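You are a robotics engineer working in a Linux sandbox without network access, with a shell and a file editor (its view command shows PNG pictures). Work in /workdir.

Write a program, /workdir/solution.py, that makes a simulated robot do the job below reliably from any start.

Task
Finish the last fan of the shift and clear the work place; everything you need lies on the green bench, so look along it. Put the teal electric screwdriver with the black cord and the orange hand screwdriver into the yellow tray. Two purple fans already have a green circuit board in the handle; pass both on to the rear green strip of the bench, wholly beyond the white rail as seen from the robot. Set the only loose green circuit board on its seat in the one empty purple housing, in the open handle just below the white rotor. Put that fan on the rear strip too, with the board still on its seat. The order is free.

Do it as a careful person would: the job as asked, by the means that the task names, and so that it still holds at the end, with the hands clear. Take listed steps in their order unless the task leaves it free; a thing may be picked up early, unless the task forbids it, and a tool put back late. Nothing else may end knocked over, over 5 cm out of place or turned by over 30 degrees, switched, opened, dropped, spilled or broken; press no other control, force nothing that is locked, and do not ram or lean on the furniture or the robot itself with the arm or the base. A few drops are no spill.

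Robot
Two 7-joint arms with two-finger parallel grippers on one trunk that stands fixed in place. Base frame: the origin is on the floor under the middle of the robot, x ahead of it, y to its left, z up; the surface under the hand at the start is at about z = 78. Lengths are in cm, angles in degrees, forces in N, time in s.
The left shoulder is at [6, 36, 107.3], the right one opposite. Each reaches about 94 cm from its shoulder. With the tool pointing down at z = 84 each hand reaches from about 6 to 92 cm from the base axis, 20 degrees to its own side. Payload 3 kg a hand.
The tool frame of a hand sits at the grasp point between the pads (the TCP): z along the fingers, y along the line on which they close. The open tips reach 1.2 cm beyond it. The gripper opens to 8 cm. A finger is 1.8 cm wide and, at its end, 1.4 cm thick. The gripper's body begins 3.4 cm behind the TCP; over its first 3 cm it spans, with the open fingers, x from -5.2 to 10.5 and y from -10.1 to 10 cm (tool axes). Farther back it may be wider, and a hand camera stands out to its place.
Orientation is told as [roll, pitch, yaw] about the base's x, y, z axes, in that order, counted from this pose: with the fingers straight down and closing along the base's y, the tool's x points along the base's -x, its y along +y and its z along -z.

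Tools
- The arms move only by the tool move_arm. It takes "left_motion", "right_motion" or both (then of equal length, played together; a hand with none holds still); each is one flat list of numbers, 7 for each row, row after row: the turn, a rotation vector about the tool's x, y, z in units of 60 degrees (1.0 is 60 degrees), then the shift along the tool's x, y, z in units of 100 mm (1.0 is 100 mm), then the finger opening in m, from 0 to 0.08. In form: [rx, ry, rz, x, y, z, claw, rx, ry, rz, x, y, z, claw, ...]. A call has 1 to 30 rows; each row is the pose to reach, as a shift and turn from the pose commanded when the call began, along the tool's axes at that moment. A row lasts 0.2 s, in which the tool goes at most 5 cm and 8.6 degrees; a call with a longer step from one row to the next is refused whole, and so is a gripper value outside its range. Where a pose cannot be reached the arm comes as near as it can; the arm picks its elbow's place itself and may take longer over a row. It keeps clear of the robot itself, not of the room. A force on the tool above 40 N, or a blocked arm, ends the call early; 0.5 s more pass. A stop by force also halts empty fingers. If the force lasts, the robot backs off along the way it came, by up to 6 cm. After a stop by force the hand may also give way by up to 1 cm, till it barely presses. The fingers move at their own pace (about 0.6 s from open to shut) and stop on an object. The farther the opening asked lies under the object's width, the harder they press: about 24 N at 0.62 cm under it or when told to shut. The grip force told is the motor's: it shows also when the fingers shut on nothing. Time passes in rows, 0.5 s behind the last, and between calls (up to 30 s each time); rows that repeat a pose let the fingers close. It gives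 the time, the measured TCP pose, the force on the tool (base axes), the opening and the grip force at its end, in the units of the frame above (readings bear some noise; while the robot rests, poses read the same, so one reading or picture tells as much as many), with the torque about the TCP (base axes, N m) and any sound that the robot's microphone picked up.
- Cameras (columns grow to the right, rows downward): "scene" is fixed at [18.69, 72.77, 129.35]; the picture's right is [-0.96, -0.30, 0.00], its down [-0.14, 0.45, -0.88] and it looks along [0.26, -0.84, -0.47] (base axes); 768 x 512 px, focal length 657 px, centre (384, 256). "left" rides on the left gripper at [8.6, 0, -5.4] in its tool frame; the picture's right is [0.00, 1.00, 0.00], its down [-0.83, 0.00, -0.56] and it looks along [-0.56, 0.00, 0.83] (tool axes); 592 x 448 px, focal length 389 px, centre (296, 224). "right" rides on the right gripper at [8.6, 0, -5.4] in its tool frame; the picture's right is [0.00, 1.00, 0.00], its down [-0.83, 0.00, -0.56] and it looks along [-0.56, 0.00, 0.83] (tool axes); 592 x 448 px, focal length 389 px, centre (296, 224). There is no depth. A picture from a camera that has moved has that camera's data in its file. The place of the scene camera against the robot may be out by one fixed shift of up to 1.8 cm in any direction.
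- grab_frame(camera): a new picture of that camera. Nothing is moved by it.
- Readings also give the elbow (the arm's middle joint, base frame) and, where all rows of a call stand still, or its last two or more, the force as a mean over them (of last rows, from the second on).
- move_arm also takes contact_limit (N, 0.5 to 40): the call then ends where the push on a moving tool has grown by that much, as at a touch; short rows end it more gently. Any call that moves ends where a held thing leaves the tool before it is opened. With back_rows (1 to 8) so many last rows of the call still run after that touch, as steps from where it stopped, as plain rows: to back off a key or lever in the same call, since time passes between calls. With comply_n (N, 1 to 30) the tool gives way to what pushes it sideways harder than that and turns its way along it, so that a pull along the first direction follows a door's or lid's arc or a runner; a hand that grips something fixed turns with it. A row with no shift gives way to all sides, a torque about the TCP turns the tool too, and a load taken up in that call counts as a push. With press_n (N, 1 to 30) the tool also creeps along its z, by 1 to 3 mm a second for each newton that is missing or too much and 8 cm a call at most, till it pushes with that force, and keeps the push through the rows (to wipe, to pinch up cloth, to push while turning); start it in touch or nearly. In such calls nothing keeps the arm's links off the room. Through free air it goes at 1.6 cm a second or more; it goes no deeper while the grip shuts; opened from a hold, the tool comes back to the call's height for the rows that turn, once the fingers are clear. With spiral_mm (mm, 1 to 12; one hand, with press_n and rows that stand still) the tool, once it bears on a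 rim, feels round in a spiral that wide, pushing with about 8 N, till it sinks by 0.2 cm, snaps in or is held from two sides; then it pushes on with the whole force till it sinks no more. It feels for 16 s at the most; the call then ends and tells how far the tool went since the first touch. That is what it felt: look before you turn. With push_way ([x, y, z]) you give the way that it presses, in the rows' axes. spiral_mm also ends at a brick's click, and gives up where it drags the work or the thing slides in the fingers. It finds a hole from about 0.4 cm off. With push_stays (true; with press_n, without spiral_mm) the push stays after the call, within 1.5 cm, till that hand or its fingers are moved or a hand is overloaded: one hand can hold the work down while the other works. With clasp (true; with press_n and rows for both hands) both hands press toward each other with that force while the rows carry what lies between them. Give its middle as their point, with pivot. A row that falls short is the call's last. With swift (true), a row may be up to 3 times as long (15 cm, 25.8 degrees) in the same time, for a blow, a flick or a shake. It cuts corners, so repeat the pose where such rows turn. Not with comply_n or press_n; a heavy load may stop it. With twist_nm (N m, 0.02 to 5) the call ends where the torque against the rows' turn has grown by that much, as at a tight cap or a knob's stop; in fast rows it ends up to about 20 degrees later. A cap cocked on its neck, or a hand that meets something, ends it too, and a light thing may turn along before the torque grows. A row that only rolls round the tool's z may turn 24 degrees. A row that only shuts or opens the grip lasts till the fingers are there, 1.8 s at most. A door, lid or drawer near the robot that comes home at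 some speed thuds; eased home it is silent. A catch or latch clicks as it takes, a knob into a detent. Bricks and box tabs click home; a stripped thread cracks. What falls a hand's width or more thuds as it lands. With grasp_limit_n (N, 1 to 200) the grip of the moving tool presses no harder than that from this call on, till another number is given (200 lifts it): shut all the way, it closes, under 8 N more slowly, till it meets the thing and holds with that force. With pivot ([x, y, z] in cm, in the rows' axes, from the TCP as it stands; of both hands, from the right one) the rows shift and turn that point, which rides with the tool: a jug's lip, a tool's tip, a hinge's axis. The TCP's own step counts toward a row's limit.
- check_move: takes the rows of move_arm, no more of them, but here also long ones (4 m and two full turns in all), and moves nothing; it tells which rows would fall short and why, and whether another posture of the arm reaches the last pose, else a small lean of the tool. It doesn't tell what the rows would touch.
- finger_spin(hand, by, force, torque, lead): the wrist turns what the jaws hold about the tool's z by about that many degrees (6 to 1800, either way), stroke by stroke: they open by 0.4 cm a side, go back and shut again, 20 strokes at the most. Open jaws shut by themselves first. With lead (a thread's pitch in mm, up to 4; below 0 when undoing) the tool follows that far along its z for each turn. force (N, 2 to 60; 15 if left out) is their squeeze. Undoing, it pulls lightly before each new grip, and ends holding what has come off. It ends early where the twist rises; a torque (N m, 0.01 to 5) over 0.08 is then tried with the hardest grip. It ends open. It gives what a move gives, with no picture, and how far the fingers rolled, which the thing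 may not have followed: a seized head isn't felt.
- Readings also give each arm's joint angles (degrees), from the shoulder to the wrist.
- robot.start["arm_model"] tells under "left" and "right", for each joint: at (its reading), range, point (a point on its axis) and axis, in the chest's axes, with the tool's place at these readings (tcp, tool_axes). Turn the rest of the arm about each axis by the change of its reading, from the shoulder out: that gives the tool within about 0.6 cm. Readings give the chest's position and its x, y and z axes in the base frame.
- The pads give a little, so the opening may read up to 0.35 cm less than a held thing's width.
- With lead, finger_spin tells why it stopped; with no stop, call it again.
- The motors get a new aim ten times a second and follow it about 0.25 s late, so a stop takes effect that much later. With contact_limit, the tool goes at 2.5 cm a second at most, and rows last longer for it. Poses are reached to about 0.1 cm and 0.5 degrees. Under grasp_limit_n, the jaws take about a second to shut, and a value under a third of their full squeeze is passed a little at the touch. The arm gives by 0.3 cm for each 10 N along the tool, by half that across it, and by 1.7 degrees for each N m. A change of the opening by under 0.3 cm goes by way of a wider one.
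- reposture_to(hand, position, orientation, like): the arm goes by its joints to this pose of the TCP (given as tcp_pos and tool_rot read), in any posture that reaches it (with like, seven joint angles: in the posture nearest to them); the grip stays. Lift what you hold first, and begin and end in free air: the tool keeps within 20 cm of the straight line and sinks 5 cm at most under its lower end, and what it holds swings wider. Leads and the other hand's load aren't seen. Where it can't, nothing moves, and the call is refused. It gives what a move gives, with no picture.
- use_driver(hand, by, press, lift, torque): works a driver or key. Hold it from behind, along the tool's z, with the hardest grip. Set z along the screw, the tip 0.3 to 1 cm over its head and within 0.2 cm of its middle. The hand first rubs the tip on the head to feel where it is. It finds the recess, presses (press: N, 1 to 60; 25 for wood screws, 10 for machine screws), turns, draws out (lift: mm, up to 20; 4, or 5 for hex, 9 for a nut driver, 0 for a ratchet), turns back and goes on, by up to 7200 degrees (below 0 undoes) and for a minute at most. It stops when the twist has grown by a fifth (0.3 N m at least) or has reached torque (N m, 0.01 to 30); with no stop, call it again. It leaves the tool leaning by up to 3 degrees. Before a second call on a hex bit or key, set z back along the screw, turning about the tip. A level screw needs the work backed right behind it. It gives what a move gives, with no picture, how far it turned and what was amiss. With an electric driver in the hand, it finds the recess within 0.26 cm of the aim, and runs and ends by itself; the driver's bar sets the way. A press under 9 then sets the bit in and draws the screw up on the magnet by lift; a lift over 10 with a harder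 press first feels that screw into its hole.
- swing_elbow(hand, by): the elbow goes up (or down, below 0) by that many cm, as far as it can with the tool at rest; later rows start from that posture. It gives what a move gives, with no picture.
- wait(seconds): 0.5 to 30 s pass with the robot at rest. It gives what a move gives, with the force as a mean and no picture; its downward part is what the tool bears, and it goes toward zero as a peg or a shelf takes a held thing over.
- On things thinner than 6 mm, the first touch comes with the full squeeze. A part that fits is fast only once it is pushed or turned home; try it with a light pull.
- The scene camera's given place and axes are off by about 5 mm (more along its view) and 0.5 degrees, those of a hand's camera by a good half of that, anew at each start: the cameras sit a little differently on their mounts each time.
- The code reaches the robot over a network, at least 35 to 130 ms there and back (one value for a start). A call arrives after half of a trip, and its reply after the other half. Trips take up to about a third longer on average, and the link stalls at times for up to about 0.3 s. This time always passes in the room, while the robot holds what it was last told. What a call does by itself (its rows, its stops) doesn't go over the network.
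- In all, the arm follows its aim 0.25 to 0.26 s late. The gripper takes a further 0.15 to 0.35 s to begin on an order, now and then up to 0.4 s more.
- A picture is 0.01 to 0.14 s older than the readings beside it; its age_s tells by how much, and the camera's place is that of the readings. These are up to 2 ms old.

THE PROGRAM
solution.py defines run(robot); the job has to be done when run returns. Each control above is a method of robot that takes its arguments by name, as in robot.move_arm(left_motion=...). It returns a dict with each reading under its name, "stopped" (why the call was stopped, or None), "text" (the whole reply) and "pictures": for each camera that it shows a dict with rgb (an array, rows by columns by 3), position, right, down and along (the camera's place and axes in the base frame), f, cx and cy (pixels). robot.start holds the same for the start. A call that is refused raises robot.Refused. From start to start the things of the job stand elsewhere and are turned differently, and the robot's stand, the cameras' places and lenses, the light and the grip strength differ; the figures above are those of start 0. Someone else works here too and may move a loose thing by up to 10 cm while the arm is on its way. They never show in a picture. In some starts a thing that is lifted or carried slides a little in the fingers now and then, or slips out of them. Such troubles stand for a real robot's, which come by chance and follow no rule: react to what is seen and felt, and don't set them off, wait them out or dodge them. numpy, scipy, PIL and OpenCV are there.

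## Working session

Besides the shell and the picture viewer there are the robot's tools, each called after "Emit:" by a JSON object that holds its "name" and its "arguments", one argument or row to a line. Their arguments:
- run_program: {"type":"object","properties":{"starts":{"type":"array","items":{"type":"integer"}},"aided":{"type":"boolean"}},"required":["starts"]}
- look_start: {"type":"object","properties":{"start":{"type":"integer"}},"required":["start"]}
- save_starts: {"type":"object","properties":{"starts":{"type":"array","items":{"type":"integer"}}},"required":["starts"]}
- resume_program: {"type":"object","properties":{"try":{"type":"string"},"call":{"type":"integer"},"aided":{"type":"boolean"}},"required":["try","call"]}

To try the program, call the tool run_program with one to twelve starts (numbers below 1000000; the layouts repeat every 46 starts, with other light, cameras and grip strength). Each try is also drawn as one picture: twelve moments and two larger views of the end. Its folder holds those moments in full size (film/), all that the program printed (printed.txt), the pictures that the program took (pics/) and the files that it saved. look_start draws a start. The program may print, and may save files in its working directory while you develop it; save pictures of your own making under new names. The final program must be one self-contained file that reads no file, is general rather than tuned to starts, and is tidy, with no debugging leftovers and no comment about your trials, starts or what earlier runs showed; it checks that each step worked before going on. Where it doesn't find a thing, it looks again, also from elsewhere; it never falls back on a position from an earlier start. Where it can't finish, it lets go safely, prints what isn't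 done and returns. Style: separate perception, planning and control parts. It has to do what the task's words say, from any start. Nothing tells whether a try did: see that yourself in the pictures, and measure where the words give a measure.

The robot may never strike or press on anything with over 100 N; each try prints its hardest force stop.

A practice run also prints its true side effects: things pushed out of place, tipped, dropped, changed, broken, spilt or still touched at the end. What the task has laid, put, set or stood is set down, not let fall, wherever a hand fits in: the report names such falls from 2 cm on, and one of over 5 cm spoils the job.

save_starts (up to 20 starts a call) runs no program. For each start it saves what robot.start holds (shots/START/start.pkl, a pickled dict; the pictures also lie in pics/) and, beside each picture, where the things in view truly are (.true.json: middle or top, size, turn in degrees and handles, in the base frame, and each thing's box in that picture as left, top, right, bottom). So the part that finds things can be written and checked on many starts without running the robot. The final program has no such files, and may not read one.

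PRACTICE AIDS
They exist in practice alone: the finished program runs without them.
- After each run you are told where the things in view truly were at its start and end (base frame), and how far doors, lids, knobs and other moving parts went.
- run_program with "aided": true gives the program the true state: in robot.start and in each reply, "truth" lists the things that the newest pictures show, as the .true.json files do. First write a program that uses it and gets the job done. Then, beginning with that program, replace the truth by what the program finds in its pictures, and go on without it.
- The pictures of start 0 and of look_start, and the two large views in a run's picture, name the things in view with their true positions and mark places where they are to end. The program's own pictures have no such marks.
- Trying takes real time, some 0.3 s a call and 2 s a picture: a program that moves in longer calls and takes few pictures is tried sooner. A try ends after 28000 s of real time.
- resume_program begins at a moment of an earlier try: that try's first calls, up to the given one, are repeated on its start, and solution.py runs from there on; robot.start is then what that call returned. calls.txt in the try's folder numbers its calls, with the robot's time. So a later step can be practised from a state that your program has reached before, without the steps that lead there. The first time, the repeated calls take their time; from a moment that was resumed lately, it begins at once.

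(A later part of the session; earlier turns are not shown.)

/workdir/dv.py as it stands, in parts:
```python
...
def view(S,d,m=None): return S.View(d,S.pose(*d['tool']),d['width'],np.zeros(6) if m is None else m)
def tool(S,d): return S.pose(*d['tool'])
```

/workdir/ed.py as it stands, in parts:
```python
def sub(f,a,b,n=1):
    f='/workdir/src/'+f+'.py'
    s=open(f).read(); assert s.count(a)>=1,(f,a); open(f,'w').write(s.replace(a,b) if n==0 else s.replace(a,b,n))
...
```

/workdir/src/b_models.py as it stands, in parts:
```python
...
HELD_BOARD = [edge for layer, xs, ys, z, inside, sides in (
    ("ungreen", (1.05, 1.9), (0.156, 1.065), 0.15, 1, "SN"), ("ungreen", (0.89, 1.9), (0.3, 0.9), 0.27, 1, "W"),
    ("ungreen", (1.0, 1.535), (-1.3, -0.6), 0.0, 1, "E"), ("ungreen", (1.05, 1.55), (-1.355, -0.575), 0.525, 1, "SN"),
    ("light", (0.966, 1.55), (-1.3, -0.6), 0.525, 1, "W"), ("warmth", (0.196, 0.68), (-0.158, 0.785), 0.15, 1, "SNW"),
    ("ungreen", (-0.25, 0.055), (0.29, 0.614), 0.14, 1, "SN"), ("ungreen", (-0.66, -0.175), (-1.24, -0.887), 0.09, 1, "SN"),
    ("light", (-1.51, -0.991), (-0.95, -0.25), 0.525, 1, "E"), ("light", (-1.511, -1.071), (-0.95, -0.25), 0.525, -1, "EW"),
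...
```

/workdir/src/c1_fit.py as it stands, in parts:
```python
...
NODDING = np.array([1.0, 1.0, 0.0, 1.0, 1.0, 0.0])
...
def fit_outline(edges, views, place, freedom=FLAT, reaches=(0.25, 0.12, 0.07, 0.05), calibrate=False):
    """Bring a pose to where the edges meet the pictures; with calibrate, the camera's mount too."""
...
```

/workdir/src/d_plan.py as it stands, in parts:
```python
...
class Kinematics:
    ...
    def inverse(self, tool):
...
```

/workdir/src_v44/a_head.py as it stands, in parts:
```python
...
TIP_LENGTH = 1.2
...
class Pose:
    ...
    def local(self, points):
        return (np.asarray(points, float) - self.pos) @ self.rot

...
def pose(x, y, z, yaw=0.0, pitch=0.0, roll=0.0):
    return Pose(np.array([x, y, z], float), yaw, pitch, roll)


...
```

```bash
cd /workdir && cat src/c3_bench.py; cat dev_log.py; cat dev_seat.py
```

```text
def refine(model, views, place):
    """A match brought to its edges."""
    fit = max((snap_outline(model.edges, views, [place.raised(level).turned(turn) for turn in (-3, 0, 3)], model.grain)
               for level in model.levels), key=lambda fit: fit.support)
    for start in (place, fit.pose.at_height(BENCH_Z)):
        if model is FAN and fit.support < 0.8:
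            leaning = fit_leaning_fan(views, start)
            fit = leaning if leaning.support > fit.support + 0.1 else fit
    return fit


def fit_leaning_fan(views, place):
    """The full pose of a fan that may stand half on the rail."""
    pivot = pose(0.0, -1.0, 3.6)
    places = [(place @ pivot).raised(lift) @ pose(0, 0, 0, *angles) @ pivot.inverse()
              for lift in (0.0, 0.7, 1.4) for angles in product((-2.5, 0.0, 2.5), (-7, 0, 7), range(-12, 13, 3))]
    return snap_outline(FAN.edges, views, places, 1.3, FREE, tries=8)


def fit_leaning_driver(model, views, place):
    """The full pose of a screwdriver that may lie on the edge of something, from views of both sides."""
    _, place = max((climb(model, views, place.raised(lift).values, ROUND) for lift in (0.0, 1.5, 3.0)), key=lambda match: match[0])
    return snap_outline(model.edges, views, [place], 0.5, ROUND)


def mount_from_fingers(picture, tool):
    """A camera's correction, from where it sees its own open fingers, and the support for it."""
    view = View(picture, tool, WIDE_OPEN, np.zeros(6))
    view.clear = view.mask([])
    fit = fit_outline(finger_edges(WIDE_OPEN), [view], tool @ NEAR_FACE, np.zeros(6), (0.6, 0.4, 0.25, 0.12, 0.07, 0.05), True)
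    return view.mount, fit.support


def mount_from_fan(views, fan):
    """Correct the camera that took these views, from all sides of a fan; gives the fan's fit."""
    points = np.vstack([edge.points for edge in FAN_SHELL])[::4]
    pixels = [view.project(snap_outline(FAN_SHELL, [view], [fan], 0.8, LEVEL).pose.world(points)) for view in views]

    def misses(state):
        world = pose(*state[:2], fan.pos[2], state[2]).world(points)
        return np.r_[np.ravel([view.project(world, state[3:]) for view in views] - np.array(pixels)), 2.0 * state[3:] / MOUNT_LEEWAY]

    state = least_squares(misses, np.r_[fan.pos[:2], fan.yaw, views[0].mount]).x
    views[0].mount[:] = state[3:]
    return fit_outline(FAN_SHELL, views, pose(*state[:2], fan.pos[2], state[2]), FLAT, (0.12, 0.07, 0.05), True)


def find_rail(views):
    places = np.array([(x, 0, BENCH_Z, yaw, 0, 0) for x in np.arange(30.0, 95.0, RAIL.grain) for yaw in np.arange(-10.0, 10.1, 1.0)])
    scores = agreement(RAIL, views, places)
    if scores.max() < RAIL.pass_mark:
        return None
    return fit_outline(RAIL.edges, views, pose(*places[scores.argmax()]), FLAT, (0.8, 0.4)).pose


def emptiness(view, fan):
    """How much more a fan's seat looks bare than covered by a board."""
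    return (fit_outline(EMPTY_SEAT, [view], fan, FLAT, (0.1, 0.05)).support
            - snap_outline(BOARD.edges, [view], [fan @ SEAT], 0.3).support)


def fit_tilted_board(views, place):
    """The board's full pose, from views of several sides."""
    starts = [replace(place, pitch=place.pitch + pitch, roll=place.roll + roll)
              for pitch, roll in ((0, 0), (-12, 0), (12, 0), (-8, 8), (-8, -8))]
    return max((fit_outline(BOARD.edges, views, start, FREE) for start in starts), key=lambda fit: fit.support)


def board_on_fan(view, fan):
    """Where the board lies on a fan, or None."""
    places = [fan.pose @ SEAT]
    for place in search(replace(BOARD, pass_mark=0.0), [view], lambda spots: gaps(spots, fan.discs).min(axis=1) < 0.0,
                        level=fan.pose.pos[2] + 2.9):
        places += [replace(place, pitch=pitch) for pitch in (0.0, 20.0)]
    fit = max((snap_outline(BOARD.edges, [view], [place], 0.4, FREE) for place in places), key=lambda fit: fit.support)
    return fit.pose if fit.support > 0.58 else None


def board_in_hand(view, hold):
    """The hand's true pose in the frame of the board that it holds, or None; hold is what that pose last was."""
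    expected = view.tool @ hold.inverse()
    best = fit_outline(HELD_BOARD, [view], expected, FREE, (0.15, 0.1, 0.07, 0.05))
    for pitch, radius, handicap in ((0.0, 0.2, 0.02), *((pitch, 0.5, 0.1) for pitch in (10.0, -10.0, 22.0, -22.0))):
        if best.support < 0.78:
            fit = snap_outline(HELD_BOARD, [view], [expected @ pose(0, 0, 0, pitch=pitch)], radius, FREE)
            best = fit if fit.support > best.support + handicap else best
    if best.pose.local(view.tool.pos)[2] < TIP_LENGTH + 0.08:  # the fingertips cannot be inside the plate
        best = fit_outline(HELD_BOARD, [view], expected, NODDING)
    return best.pose.inverse() @ view.tool if best.support > 0.57 else None


def fan_under_hand(view, fan):
    """A fan's pose as seen past the held board, or None; a touch on its handle tips it a little."""
    fits = (snap_outline(FAN_ASLANT, [view], [fan.turned(turn) for turn in np.arange(-most, most + 0.1, 2.5)], radius, LEVEL)
            for most, radius in ((5.0, 0.8), (25.0, 1.5)))
    for level in fits:
        tipped = fit_outline(FAN_ASLANT, [view], level.pose, FREE)
        fit = tipped if tipped.support > level.support + 0.04 else level
        if fit.support > 0.6:
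            return fit.pose
    return None


def lead_crosses(view, points):
    return view.sample("red", view.project(points)).max() > 0.5


def is_near(place, goal, within, degrees):
    return distance(place, goal) < within and turn_between(place, goal) < degrees


def is_seated(board, gap=0.14):
    """Whether a board, given in its fan's frame, lies on the seat or at most a gap above it."""
    off = board.pos - SEAT.pos
    return np.linalg.norm(off[:2]) < 0.25 and off[2] < gap and board.tilt < 4.0 and abs(board.yaw) < 6.0


def is_over_seat(board):
    """Whether a board, given in its fan's frame, lies over the seat, if only on a lead."""
    off = board.pos - SEAT.pos
    return np.linalg.norm(off[:2]) < 0.4 and off[2] < 0.55 and board.tilt < 10.0


def is_socket_end_down(board):
    """Whether the narrow socket's end of a board, given in its fan's frame, lies too low to have a lead under it."""
    return board.world([(-1.5, -1.3, 0.0), (-1.5, 1.3, 0.0)])[:, 2].max() < SEAT.pos[2] + 0.16


@dataclass(eq=False)
class Thing:
    """Something on the bench; its pose is None until it has been seen."""
    model: Model
    pose: Pose = None

    @property
    def discs(self):
        return self.discs_at(self.pose)

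    def discs_at(self, place):
        """The discs (x, y, radius, top) that would cover it there."""
        outline = np.array(self.model.outline)
        tops = place.world(outline[:, [0, 1, 3]])
        return np.c_[tops[:, :2], outline[:, 2], tops[:, 2]]

    def middle_at(self, place):
        discs = self.discs_at(place)
        low, high = discs.min(axis=0), discs.max(axis=0)
        return np.r_[(low[:2] + high[:2]) / 2, 0.4 * place.pos[2] + 0.6 * high[3]]

    @contextmanager
    def supposed_at(self, place):
        actual, self.pose = self.pose, place
        try:
            yield
        finally:
            self.pose = actual

    def still_in(self, view):
        fit = fit_outline(self.model.edges, [view], self.pose)
        return fit.support > 0.6 * self.model.least_support and distance(fit.pose, self.pose) < 0.6


class Bench:
    """What is known of the work place."""
    CELLS = np.stack(np.meshgrid(np.arange(10.0, 110.0), np.arange(-90.0, 90.0), BENCH_Z, indexing="ij"), axis=-1)[:, :, 0]

    def __init__(self):
        self.tray, self.screw_box, self.board = Thing(TRAY), Thing(SCREW_BOX), Thing(BOARD)
        self.drivers, self.fans = [Thing(MANUAL), Thing(ELECTRIC)], [Thing(FAN) for _ in range(3)]
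        self.large = [self.tray, self.screw_box, *self.fans, *self.drivers]
        self.rail = self.open_fan = None
        self.green = np.zeros(self.CELLS.shape[:2], bool)
        self.top, self.free_space = np.zeros(self.green.shape), np.zeros(self.green.shape)

    def is_on_fan(self, thing):
        return thing is self.board and thing.pose.pos[2] > BENCH_Z + 2.0

    def obstacles(self, *but):
        things = [thing for thing in (*self.large, self.board) if thing.pose is not None and thing not in but and not self.is_on_fan(thing)]
        return np.vstack([np.empty((0, 4)), *(thing.discs for thing in things)])

    def map_values(self, chart, points):
        return ndimage.map_coordinates(chart, (points[:, :2] - self.CELLS[0, 0, :2]).T, order=1)

    def room(self, points):
        """How far these points are from the bench's edge and from large things of no known kind."""
        return self.map_values(self.free_space, points)

    def read(self, views):
        """Take what is still unknown from views of the whole bench."""
        self.rail = self.rail or find_rail(views)
        for view in views:
            self.green |= view.shows(self.CELLS) & (view.sample("bench", view.project(self.CELLS)) > 0.5)
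        cells = cv2.findNonZero(cv2.medianBlur(self.green.astype(np.uint8), 5))
        if cells is not None:
            cv2.fillConvexPoly(self.top, cv2.convexHull(cells), 1.0)
        for thing in self.large:
            if thing.pose is None:
                thing.pose = next(iter(self.candidates(thing, views)), None)
        if self.rail and self.tray.pose and self.rail.local(self.tray.pose.pos)[0] > 0.0:
            self.rail = self.rail.turned(180.0)
        covered = gaps(self.CELLS, self.obstacles()).min(axis=-1, initial=np.inf) < 1.5
        self.free_space = ndimage.distance_transform_edt(ndimage.median_filter(self.green | covered, 9))
        if self.board.pose is None:
            self.board.pose = next(iter(self.candidates(self.board, views)), None)

    def matches(self, thing, views, allowed, count, margin=0.0):
        """The likeliest poses of a thing on the bench or, for a screwdriver, on top of something."""
        return (search(thing.model, views, allowed, count, BENCH_Z, margin)
                or (search(thing.model, views, allowed, count, BENCH_Z + 2.0, margin) if thing in self.drivers else []))

    def candidates(self, thing, views):
        """The likeliest poses of a thing, apart from where others lie."""
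        others = self.obstacles(thing, self.board, self.tray if thing in self.drivers else None)

        def allowed(spots):
            beside_others = gaps(spots, others).min(axis=1, initial=np.inf) > 0.0
            return beside_others & (self.room(spots) > 1.0 if thing is self.board else self.map_values(self.top, spots) > 0.9)

        return self.matches(thing, views, allowed, 3, thing.model.far_margin)

    def fit_near(self, thing, view, guess):
        """A thing's fit in a close look, or None if it does not lie about where it was guessed to."""
        region = np.vstack([thing.discs_at(guess)[:, :3], np.r_[guess.world(thing.model.anchor.points[0])[:2], 2.0]])
        places = self.matches(thing, [view], lambda spots: gaps(spots, region).min(axis=1) < 1.0, 1)
        return refine(thing.model, [view], places[0]) if places else None

    def may_lean(self, thing, place):
        """Whether a thing that seems to be at this place may lie partly on something else."""
        discs = thing.discs_at(place)
        return (place.pos[2] > BENCH_Z + 1.0 or self.touches_rail(discs)
                or (gaps(discs, self.obstacles(thing)) - discs[:, 2:3]).min(initial=np.inf) < -0.8)

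    def past_rail(self, discs):
        """How far each disc lies beyond the rail, on the rear strip."""
        return self.rail.local(discs[:, :3])[:, 0] - discs[:, 2] - RAIL_HALF_WIDTH

    def off_rail(self, discs):
        """How far each disc lies from the rail, on whichever side."""
        return np.abs(self.rail.local(discs[:, :3])[:, 0]) - discs[:, 2] - RAIL_HALF_WIDTH

    def touches_rail(self, discs):
        return bool(self.off_rail(discs).min() < 0.0)

    def in_tray(self, discs):
        return bool((np.abs(self.tray.pose.local(discs[:, :3])[:, :2]) < TRAY_INSIDE).all())



import pickle as _pk, time as _time, traceback as _tb
_LOG=open('log.txt','w'); _T0=_time.time(); _N=[0]; _TR={}
def log(*a): print('%4.0f'%(_time.time()-_T0),*a,file=_LOG,flush=True)
def fmt(p):
    if isinstance(p,Pose): return '(%.2f %.2f %.2f|%.1f %.1f %.1f)'%(*p.pos,p.yaw,p.pitch,p.roll)
    if isinstance(p,Fit): return 'fit%.2f'%p.support+fmt(p.pose)
    if isinstance(p,Thing): return p.model.name+(fmt(p.pose) if p.pose else '?')
    if isinstance(p,Grip): return 'g'+fmt(p.pose)
    if isinstance(p,Transfer): return f'{p.side} {fmt(p.grip)} -> {fmt(p.goal)}'
    if isinstance(p,View): return 'v%s'%getattr(p,'n','')
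    if isinstance(p,(list,tuple)): return '['+' '.join(fmt(q) for q in p[:3])+(f' ..{len(p)}]' if len(p)>3 else ']')
    if isinstance(p,float): return '%.2f'%p
    if isinstance(p,(Arm,Job,Bench,Planner)): return getattr(p,'side','')
    if isinstance(p,Model): return p.name
    if isinstance(p,np.ndarray): return ''
    if callable(p): return ''
    return str(p)
def _trace(owner,name,before=False):
    f=getattr(owner,name) if owner else globals()[name]
    def g(*a,**k):
        t=' '.join(fmt(x) for x in a)
        if before: log('>',name,t)
        try: r=f(*a,**k)
        except Exception as e:
            log(' !',name,type(e).__name__,str(e)[:150]); raise
        if not before: log('  ',name,t,'=>',fmt(r))
        return r
    setattr(owner,name,g) if owner else globals().__setitem__(name,g)
_pic=Arm.picture
def _picture(arm):
    grab=arm.robot.grab_frame; got=[]
    class R:
        def grab_frame(s,**k): got.append(grab(**k)); return got[0]
    rob=arm.robot; arm.robot=R()
    try: v=_pic(arm)
    finally: arm.robot=rob
    p=got[0]['pictures'][arm.side]; _N[0]+=1; v.n=_N[0]
    d={k:np.array(p[k]) for k in ['position','right','down','along','f','cx','cy']}
    d.update(jpg=cv2.imencode('.png',np.asarray(p['rgb']))[1],truth=got[0].get('truth'),side=arm.side,width=arm.width,tool=v.tool.values.tolist(),mount=arm.mount.copy())
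    _pk.dump(d,open('v%d.pkl'%_N[0],'wb'))
    return v
Arm.picture=_picture
_rel=Arm.release
def _release(arm,*a):
    log('   release at',fmt(arm.tool),'w',arm.width,'F',arm.force.__round__(1)); _rel(arm,*a)
Arm.release=_release
_car=Arm.carry
def _carry(arm,path):
    log('   carry n',len(path),'z %.1f..%.1f'%(min(p.pos[2] for p in path),max(p.pos[2] for p in path)),'mid',path[len(path)//2].pos.round().tolist(),'w',arm.width); _car(arm,path)
Arm.carry=_carry
_si=Thing.still_in
def _still(th,v):
    f=fit_outline(th.model.edges,[v],th.pose); log('   still',fmt(v),'%.2f'%f.support,fmt(th.pose.inverse()@f.pose)); return _si(th,v)
Thing.still_in=_still
_cf=Bench.fit_near
def _confirm(b,th,v,g):
    r=_cf(b,th,v,g); log('   confirm',fmt(v),th.model.name,fmt(r),'moved %.1f'%(distance(g,r.pose) if r else -1)); return r
Bench.fit_near=_confirm
_uw=Arm.unwind
def _unwind(arm,g):
    log('   unwind',arm.side,fmt(g),arm.joints.round().astype(int).tolist())
    try: _uw(arm,g)
    except Trouble as e: log('   unwind failed',str(e)[:200]); raise
Arm.unwind=_unwind
_rec=Job.recover
def _recover(job,t):
    log('   TROUBLE',type(t).__name__,str(t)[:140],fmt(job.busy.tool),job.busy.joints.round().astype(int).tolist()); _rec(job,t)
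Job.recover=_recover
_seated=is_seated
def is_seated(b,**k):
    r=_seated(b,**k); log('   seated',r,fmt(SEAT.inverse()@b)); return r
_sg=Job.sight
def _sight(job):
    f0=job.bench.open_fan.pose
    r=_sg(job); log('   sight v%d'%_N[0],'corner',fmt(r[1]@pose(1.61,-1.42,-0.1)),'hold',fmt(job.hold),'fan',fmt(f0.inverse()@job.bench.open_fan.pose),'F %.1f'%job.busy.force); return r
Job.sight=_sight
_br=Job.bring
def _bring(job,th,t):
    b=job.bench; _pk.dump(dict(poses=[None if t.pose is None else t.pose.values for t in (*b.large,b.board)],rail=b.rail.values,top=b.top,free=b.free_space,open=b.fans.index(b.open_fan),start={k:v for k,v in job.busy.robot.start.items() if k in ('arm_model','chest position','chest axes')}),open('b%d.pkl'%_N[0],'wb'))
    return _br(job,th,t)
Job.bring=_bring
for _n in ('pursue','bring','seat_board'): _trace(Job,_n,True)
for _n in ('emptiness','lead_crosses','fit_leaning_driver','fit_leaning_fan','board_on_fan','fit_tilted_board','mount_from_fan'): _trace(None,_n)
_run=run
def run(robot):
    try: _run(robot)
    except Exception: log(_tb.format_exc()); raise
    log('end')
_ord=Arm.order
def _order(arm,control,**k):
    s=_ord(arm,control,**k)
    if s or arm.force>8: log('   STOP',arm.side,fmt(arm.tool),'F %.0f'%arm.force,s[:110])
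    return s
Arm.order=_order
_ch=Job.chores
Job.chores=lambda job:{k:v for k,v in _ch(job).items() if k.startswith('board')}
Job.ROUNDS=1; Job.TRIES=6

_sv=Job.survey
def _survey(job):
    _sv(job); b=job.bench
    front=[f for f in b.fans if b.past_rail(f.discs).min()<1]
    if len(front)==1: b.open_fan=front[0]
    return True
Job.survey=_survey
_fd=Job.find
def _find(job,th,side=None):
    if th is job.bench.board and len(job.done)==1:
        th.pose=None; raise Impasse('skip')
    return _fd(job,th,side)
Job.find=_find
```

```bash
cd /workdir && python - <<'E'
from ed import *
sub('c3_bench','''    if best.pose.local(view.tool.pos)[2] < TIP_LENGTH + 0.08:  # the fingertips cannot be inside the plate
        best = fit_outline(HELD_BOARD, [view], expected, NODDING)
    return best.pose.inverse() @ view.tool if best.support > 0.57 else None
''','''    if best.support < 0.57:
        return None
    if not 0.08 < best.pose.local(view.tool.pos)[2] - TIP_LENGTH < 0.53:  # the fingertips are between the plate and the socket's top
        best = fit_outline(HELD_BOARD, [view], expected, NODDING)
    return best.pose.inverse() @ view.tool
''')
E
./mk.sh dev_log.py; cat src/c0_view.py src/c1_fit.py src/c2_search.py
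```

```text
# ----------------------------------------------------------------------------------------------
# Perception
# ----------------------------------------------------------------------------------------------

def ramp(values, low, high):
    return np.clip((values - low) / (high - low), 0.0, 1.0)


def colour_layers(rgb):
    """For each name, how well each pixel answers to it, mostly from 0 to 1."""
    red, green, blue = cv2.split(rgb.astype(np.float32))
    light = (red + green + blue) / 3.0
    level = light + 15.0
    greenness = np.minimum(green - red, green - blue) / level
    warmth = (red - blue) / level
    mean = cv2.GaussianBlur(light, (0, 0), 1.5)
    busy = ramp(np.sqrt(cv2.GaussianBlur((light - mean) ** 2, (0, 0), 1.5)) / (mean + 15.0), 0.03, 0.12)
    bench = ramp(greenness, 0.02, 0.08)
    neutral = (1.0 - bench) * ramp(np.abs(warmth), 0.45, 0.25)
    warm = ramp(warmth, 0.0, 0.12) * ramp(greenness, 0.2, 0.1)
    reddish = ramp((red - green) / np.maximum(red - blue, 10.0), 0.24, 0.36)
    yellow = ramp(warmth, 0.25, 0.6) * (1.0 - reddish)
    return {
        "light": light / 255.0,
        "warmth": warmth,
        "ungreen": -np.clip(greenness, -0.1, 0.25) * 3.0,
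        "grey": -np.minimum(np.ptp(rgb, axis=2) / level, 1.0),
        "bench": bench,
        "ground": np.maximum(bench, yellow),
        "bare": bench * (1.0 - busy),
        "busy": busy,
        "dark": ramp(light, 85.0, 55.0) * ramp(greenness, 0.3, 0.15),
        "plain": neutral,
        "tinted": 1.0 - neutral,
        "pale": neutral * ramp(light, 40.0, 75.0),
        "white": neutral * ramp(light, 110.0, 160.0),
        "drab": neutral * ramp(light, 200.0, 150.0),
        "dim": ramp(light / (cv2.GaussianBlur(light, (0, 0), 8.0) + 1.0), 1.0, 0.85),
        "warm": warm,
        "trim": warm * busy,
        "cool": 1.0 - warm,
        "yellow": yellow,
        "unyellow": 1.0 - yellow,
        "orange": ramp(warmth, 0.2, 0.4) * reddish,
        "red": ramp((red - green) / level, 0.4, 0.7),
        "teal": ramp(-warmth, 0.3, 0.55) * ramp((blue - green) / level, 0.0, 0.1),
    }


class View:
    """One picture of a hand's camera. mount is that camera's correction: a shift, then a turn."""

    def __init__(self, picture, tool, gap, mount):
        self.rgb = np.asarray(picture["rgb"])
        self.tool, self.gap, self.mount = tool, gap, mount
        self.told_position = tool.pos + tool.tool_axes @ CAMERA_OFFSET
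        self.told_axes = Rotation.from_matrix(np.array([picture[k] for k in ("right", "down", "along")]).T).as_matrix()
        self.focal = float(picture["f"])
        self.centre = np.array([picture["cx"], picture["cy"]], float) - 0.5
        self.layers = colour_layers(self.rgb)
        self.clear = self.mask(finger_blocks(gap))

    def mask(self, blocks):
        """The pixels that none of these blocks, given by their corners in the hand's frame, hides."""
        clear = np.ones(self.rgb.shape[:2], np.uint8)
        for corners in blocks:
            cv2.fillConvexPoly(clear, cv2.convexHull(self.project(self.tool.world(corners)).round().astype(np.int32)), 0)
        clear[:2], clear[-2:], clear[:, :2], clear[:, -2:] = 0, 0, 0, 0
        return clear.astype(bool)

    def camera(self, mount=None):
        mount = self.mount if mount is None else mount
        return (self.told_position + self.told_axes @ mount[:3],
                self.told_axes @ Rotation.from_rotvec(mount[3:], degrees=True).as_matrix())

    def project(self, points, mount=None):
        position, axes = self.camera(mount)
        seen = (points - position) @ axes
        return self.centre + self.focal * seen[..., :2] / np.maximum(seen[..., 2:], 0.5)

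    def onto_level(self, pixels, z):
        position, axes = self.camera()
        rays = np.c_[(pixels - self.centre) / self.focal, np.ones(len(pixels))] @ axes.T
        return position + rays * ((z - position[2]) / np.minimum(rays[:, 2], -0.05))[:, None]

    def indices(self, pixels):
        height, width = self.clear.shape
        return (np.clip(pixels[..., 1] + 0.5, 0, height - 1).astype(np.intp),
                np.clip(pixels[..., 0] + 0.5, 0, width - 1).astype(np.intp))

    def shows(self, points):
        return self.clear[self.indices(self.project(points))]

    def sample(self, layer, pixels):
        return ndimage.map_coordinates(self.layers[layer], [pixels[..., 1], pixels[..., 0]], order=1, mode="nearest")


@dataclass(frozen=True)
class Fit:
    """A thing's pose, and the share of its outline that the pictures bore out."""
    pose: Pose
    support: float


def find_edge(view, edge, place, reach):
    """Look along an edge's normals for its true place in a picture, up to reach cm either way."""
    pixels = view.project(place.world(edge.points))
    across = (view.project(place.world(edge.points + 0.01 * edge.normals)) - pixels) / 0.01
    along = view.project(place.world(edge.points + 0.01 * np.cross(UP, edge.normals))) - pixels
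    normals = along[:, ::-1] * [1.0, -1.0] / np.linalg.norm(along, axis=1, keepdims=True)
    scale = np.sum(normals * across, axis=1)
    normals *= np.sign(scale)[:, None]
    span = max(2.0, reach * float(np.median(np.abs(scale))))
    offsets = np.arange(-np.ceil(span) - 1.5, np.ceil(span) + 1.6, 0.5)
    probes = pixels[:, None] + offsets[:, None] * normals[:, None]
    profile = sum(view.sample(edge.layer, probes + side * normals[:, None, ::-1] * [1.0, -1.0]) for side in (-1, 0, 1)) / 3
    slope = ndimage.gaussian_filter1d(profile, 1.4, order=1, mode="nearest") * 2.0
    left, middle, right = slope[:, 1:-3], slope[:, 2:-2], slope[:, 3:-1]
    merit = middle * ((middle >= left) & (middle > right)) * np.exp(-0.5 * (offsets[2:-2] / span) ** 2)
    best = np.arange(len(pixels)), merit.argmax(axis=1)
    left, middle, right = left[best], middle[best], right[best]
    found = offsets[2:-2][best[1]] + 0.25 * (right - left) / np.maximum(2 * middle - left - right, 1e-6)
    seen = view.clear[view.indices(probes)].all(axis=1)
    weights = ramp(merit[best], 0.008, 0.04) * seen
    return pixels + normals * (found * (weights > 0))[:, None], normals, weights, seen


def gauss_newton_step(misses, values, weights, tolerance, expected, leeway):
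    """One step of a fit that discounts misses beyond the tolerance and leans towards expected values."""
    now = misses(values)
    jacobian = np.array([misses(values + 1e-3 * nudge) - now for nudge in np.diag(leeway)]).T / 1e-3
    weighted = jacobian.T * (weights / (1.0 + (now / tolerance) ** 2))
    step = np.linalg.solve(weighted @ jacobian + np.eye(len(values)), weighted @ now + (values - expected) / leeway)
    return values - step * leeway


FLAT = np.array([1.0, 1.0, 0.0, 1.0, 0.0, 0.0])
LEVEL = np.array([1.0, 1.0, 1.0, 1.0, 0.0, 0.0])
ROUND = np.array([1.0, 1.0, 1.0, 1.0, 1.0, 0.0])
NODDING = np.array([1.0, 1.0, 0.0, 1.0, 1.0, 0.0])
FREE = np.ones(6)
MOUNT_LEEWAY = np.array([0.3, 0.3, 0.3, 0.15, 0.15, 0.15])


def fit_outline(edges, views, place, freedom=FLAT, reaches=(0.25, 0.12, 0.07, 0.05), calibrate=False):
    """Bring a pose to where the edges meet the pictures; with calibrate, the camera's mount too."""
    points = np.vstack([edge.points for edge in edges])
    state = np.r_[place.values, views[0].mount]
    free = np.flatnonzero(np.r_[freedom, np.full(6, calibrate)])
    start, leeway = state.copy(), np.array([2.0, 2.0, 1.0, 20.0, 10.0, 10.0, *MOUNT_LEEWAY])
    start[6:] *= not calibrate

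    def misses(values, matches):
        state[free] = values
        world = pose(*state[:6]).world(points)
        return np.array([np.sum((view.project(world, state[6:] if calibrate else None) - pixels) * normals, axis=1)
                         for view, (pixels, normals, _, _) in zip(views, matches)])

    for reach in reaches:
        found = [[find_edge(view, edge, pose(*state[:6]), reach) for edge in edges] for view in views]
        matches = [[np.concatenate(part) for part in zip(*in_view)] for in_view in found]
        weights = np.array([match[2] for match in matches])
        for _ in range(3):
            state[free] = gauss_newton_step(lambda values: misses(values, matches).ravel(), state[free], weights.ravel(),
                                            max(0.5, 6.0 * reach), start[free], leeway[free])
        if calibrate:
            views[0].mount[:] = state[6:]
    borne_out = (np.abs(misses(state[free], matches)) < 1.2) & (weights > 0.2)
    seen = np.array([match[3] for match in matches])
    return Fit(pose(*state[:6]), float(borne_out.sum() / max(seen.sum(), 0.4 * seen.size)))


def anchored(view, edges, place):
    """The view, with its camera shifted and turned till it shows the edges exactly at this pose."""
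    error, moved = place @ fit_outline(edges, [view], place, FREE).pose.inverse(), copy(view)
    moved.told_position, moved.told_axes = error.world(view.told_position), error.rot @ view.told_axes
    return moved


def snap_outline(edges, views, places, radius, freedom=FLAT, tries=3):
    """The best fit within a radius of any of these poses, from the few shifts at which the edges show most contrast."""
    steps = np.arange(-radius, radius + 0.01, 0.08)
    shifts = np.stack([*np.meshgrid(steps, steps), np.zeros((len(steps),) * 2)], axis=-1)
    contrast = np.zeros((len(places), *shifts.shape[:2]))
    for (place, scores), view, edge in product(zip(places, contrast), views, edges):
        inner, outer = (view.sample(edge.layer, view.project(place.world(edge.points + side * edge.normals) + shifts[:, :, None]))
                        for side in (0.05, -0.05))
        scores += np.clip(inner - outer, -0.15, 0.15).sum(axis=-1)
    peaks = np.argwhere(contrast == ndimage.maximum_filter(contrast, (3, 5, 5)))
    peaks = peaks[np.argsort(-contrast[tuple(peaks.T)])[:tries]]
    starts = [places[k].shifted(shifts[row, column]) for k, row, column in peaks]
    return max((fit_outline(edges, views, start, freedom) for start in starts), key=lambda fit: fit.support)


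def agreement(model, views, places):
    """How well the pictures agree, from 0 to 1, with a model at each (x, y, z, yaw, pitch, roll)."""
    points = np.vstack([patch.points for patch in model.patches])
    turns = Rotation.from_euler("ZYX", places[:, 3:], degrees=True).as_matrix()
    world = points @ turns.transpose(0, 2, 1) + places[:, None, :3]
    ends = np.cumsum([len(patch.points) for patch in model.patches])
    total, seen = np.full(world.shape[:2], 0.004, np.float32), np.full(world.shape[:2], 0.01, np.float32)
    for view in views:
        near = np.flatnonzero(view.shows(world[:, ::12]).any(axis=1))
        rows, columns = view.indices(view.project(world[near]))
        clear = view.clear[rows, columns]
        values = [view.layers[patch.layer][rows[:, end - len(patch.points):end], columns[:, end - len(patch.points):end]]
                  for patch, end in zip(model.patches, ends)]
        total[near] += np.hstack(values) * clear
        seen[near] += clear
    weights = np.concatenate([np.full(len(patch.points), patch.weight / len(patch.points)) for patch in model.patches])
    return (total / seen) @ weights / weights.sum()


def seeds(model, views, level, allowed):
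    """Places of the model at rest on a level that put its anchor on a pixel of its colour."""
    anchor = model.rest.world(model.anchor.points[0])
    spots = []
    for view in views:
        rows, columns = np.nonzero((view.layers[model.anchor.layer] > 0.6) & view.clear)
        spots.append(view.onto_level(np.c_[columns, rows], level + anchor[2])[:, :2])
    spots = np.unique(np.round(np.vstack(spots) / model.grain), axis=0) * model.grain
    spots = spots[allowed(spots)] if len(spots) else spots
    turned = [pose(0, 0, level, yaw) @ pose(*-anchor[:2], 0.0) @ model.rest for yaw in range(0, 360, 12)]
    return np.vstack([np.pad(spots, ((0, 0), (0, 4))) + place.values for place in turned])


def climb(model, views, place, freedom=FLAT):
    """The best agreement near a place, and where it is."""
    moves = np.array(list(product(*[(0.0, -1.0, 1.0) if free else (0.0,) for free in freedom])))
    for size in (0.5,) * int(freedom.sum()) + (0.25, 0.25, 0.25, 0.12, 0.12):
        places = place + moves * size * np.repeat([model.grain, 10.0], 3)
        scores = agreement(model, views, places)
        place = places[scores.argmax()]
    return float(scores.max()), pose(*place)


def search(model, views, allowed, count=1, level=BENCH_Z, margin=0.0):
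    """The poses of a model's best separate matches; allowed(points) picks where to look."""
    places = seeds(model, views, level, allowed)
    if not len(places):
        return []
    scores = np.concatenate([agreement(model, views, part) for part in np.array_split(places, len(places) // 3000 + 1)])
    found = []
    for _ in range(count + 4):
        if scores.max() <= 0.0:
            break
        place = places[scores.argmax()]
        found.append(climb(model, views, place))
        scores[(np.linalg.norm(places[:, :2] - place[:2], axis=1) < 4.0 * model.grain)
               & (np.abs(wrap(places[:, 3] - place[3])) < 40.0)] = 0.0
    matches = []
    for score, place in sorted(found, key=lambda match: -match[0]):
        anchor = place.world(model.anchor.points)
        is_new = all(np.linalg.norm(anchor - other.world(model.anchor.points)) > 5.0 for other in matches)
        if score > model.pass_mark + margin and is_new and allowed(anchor[:, :2]).all():
            matches.append(place)
    return matches[:count]
```

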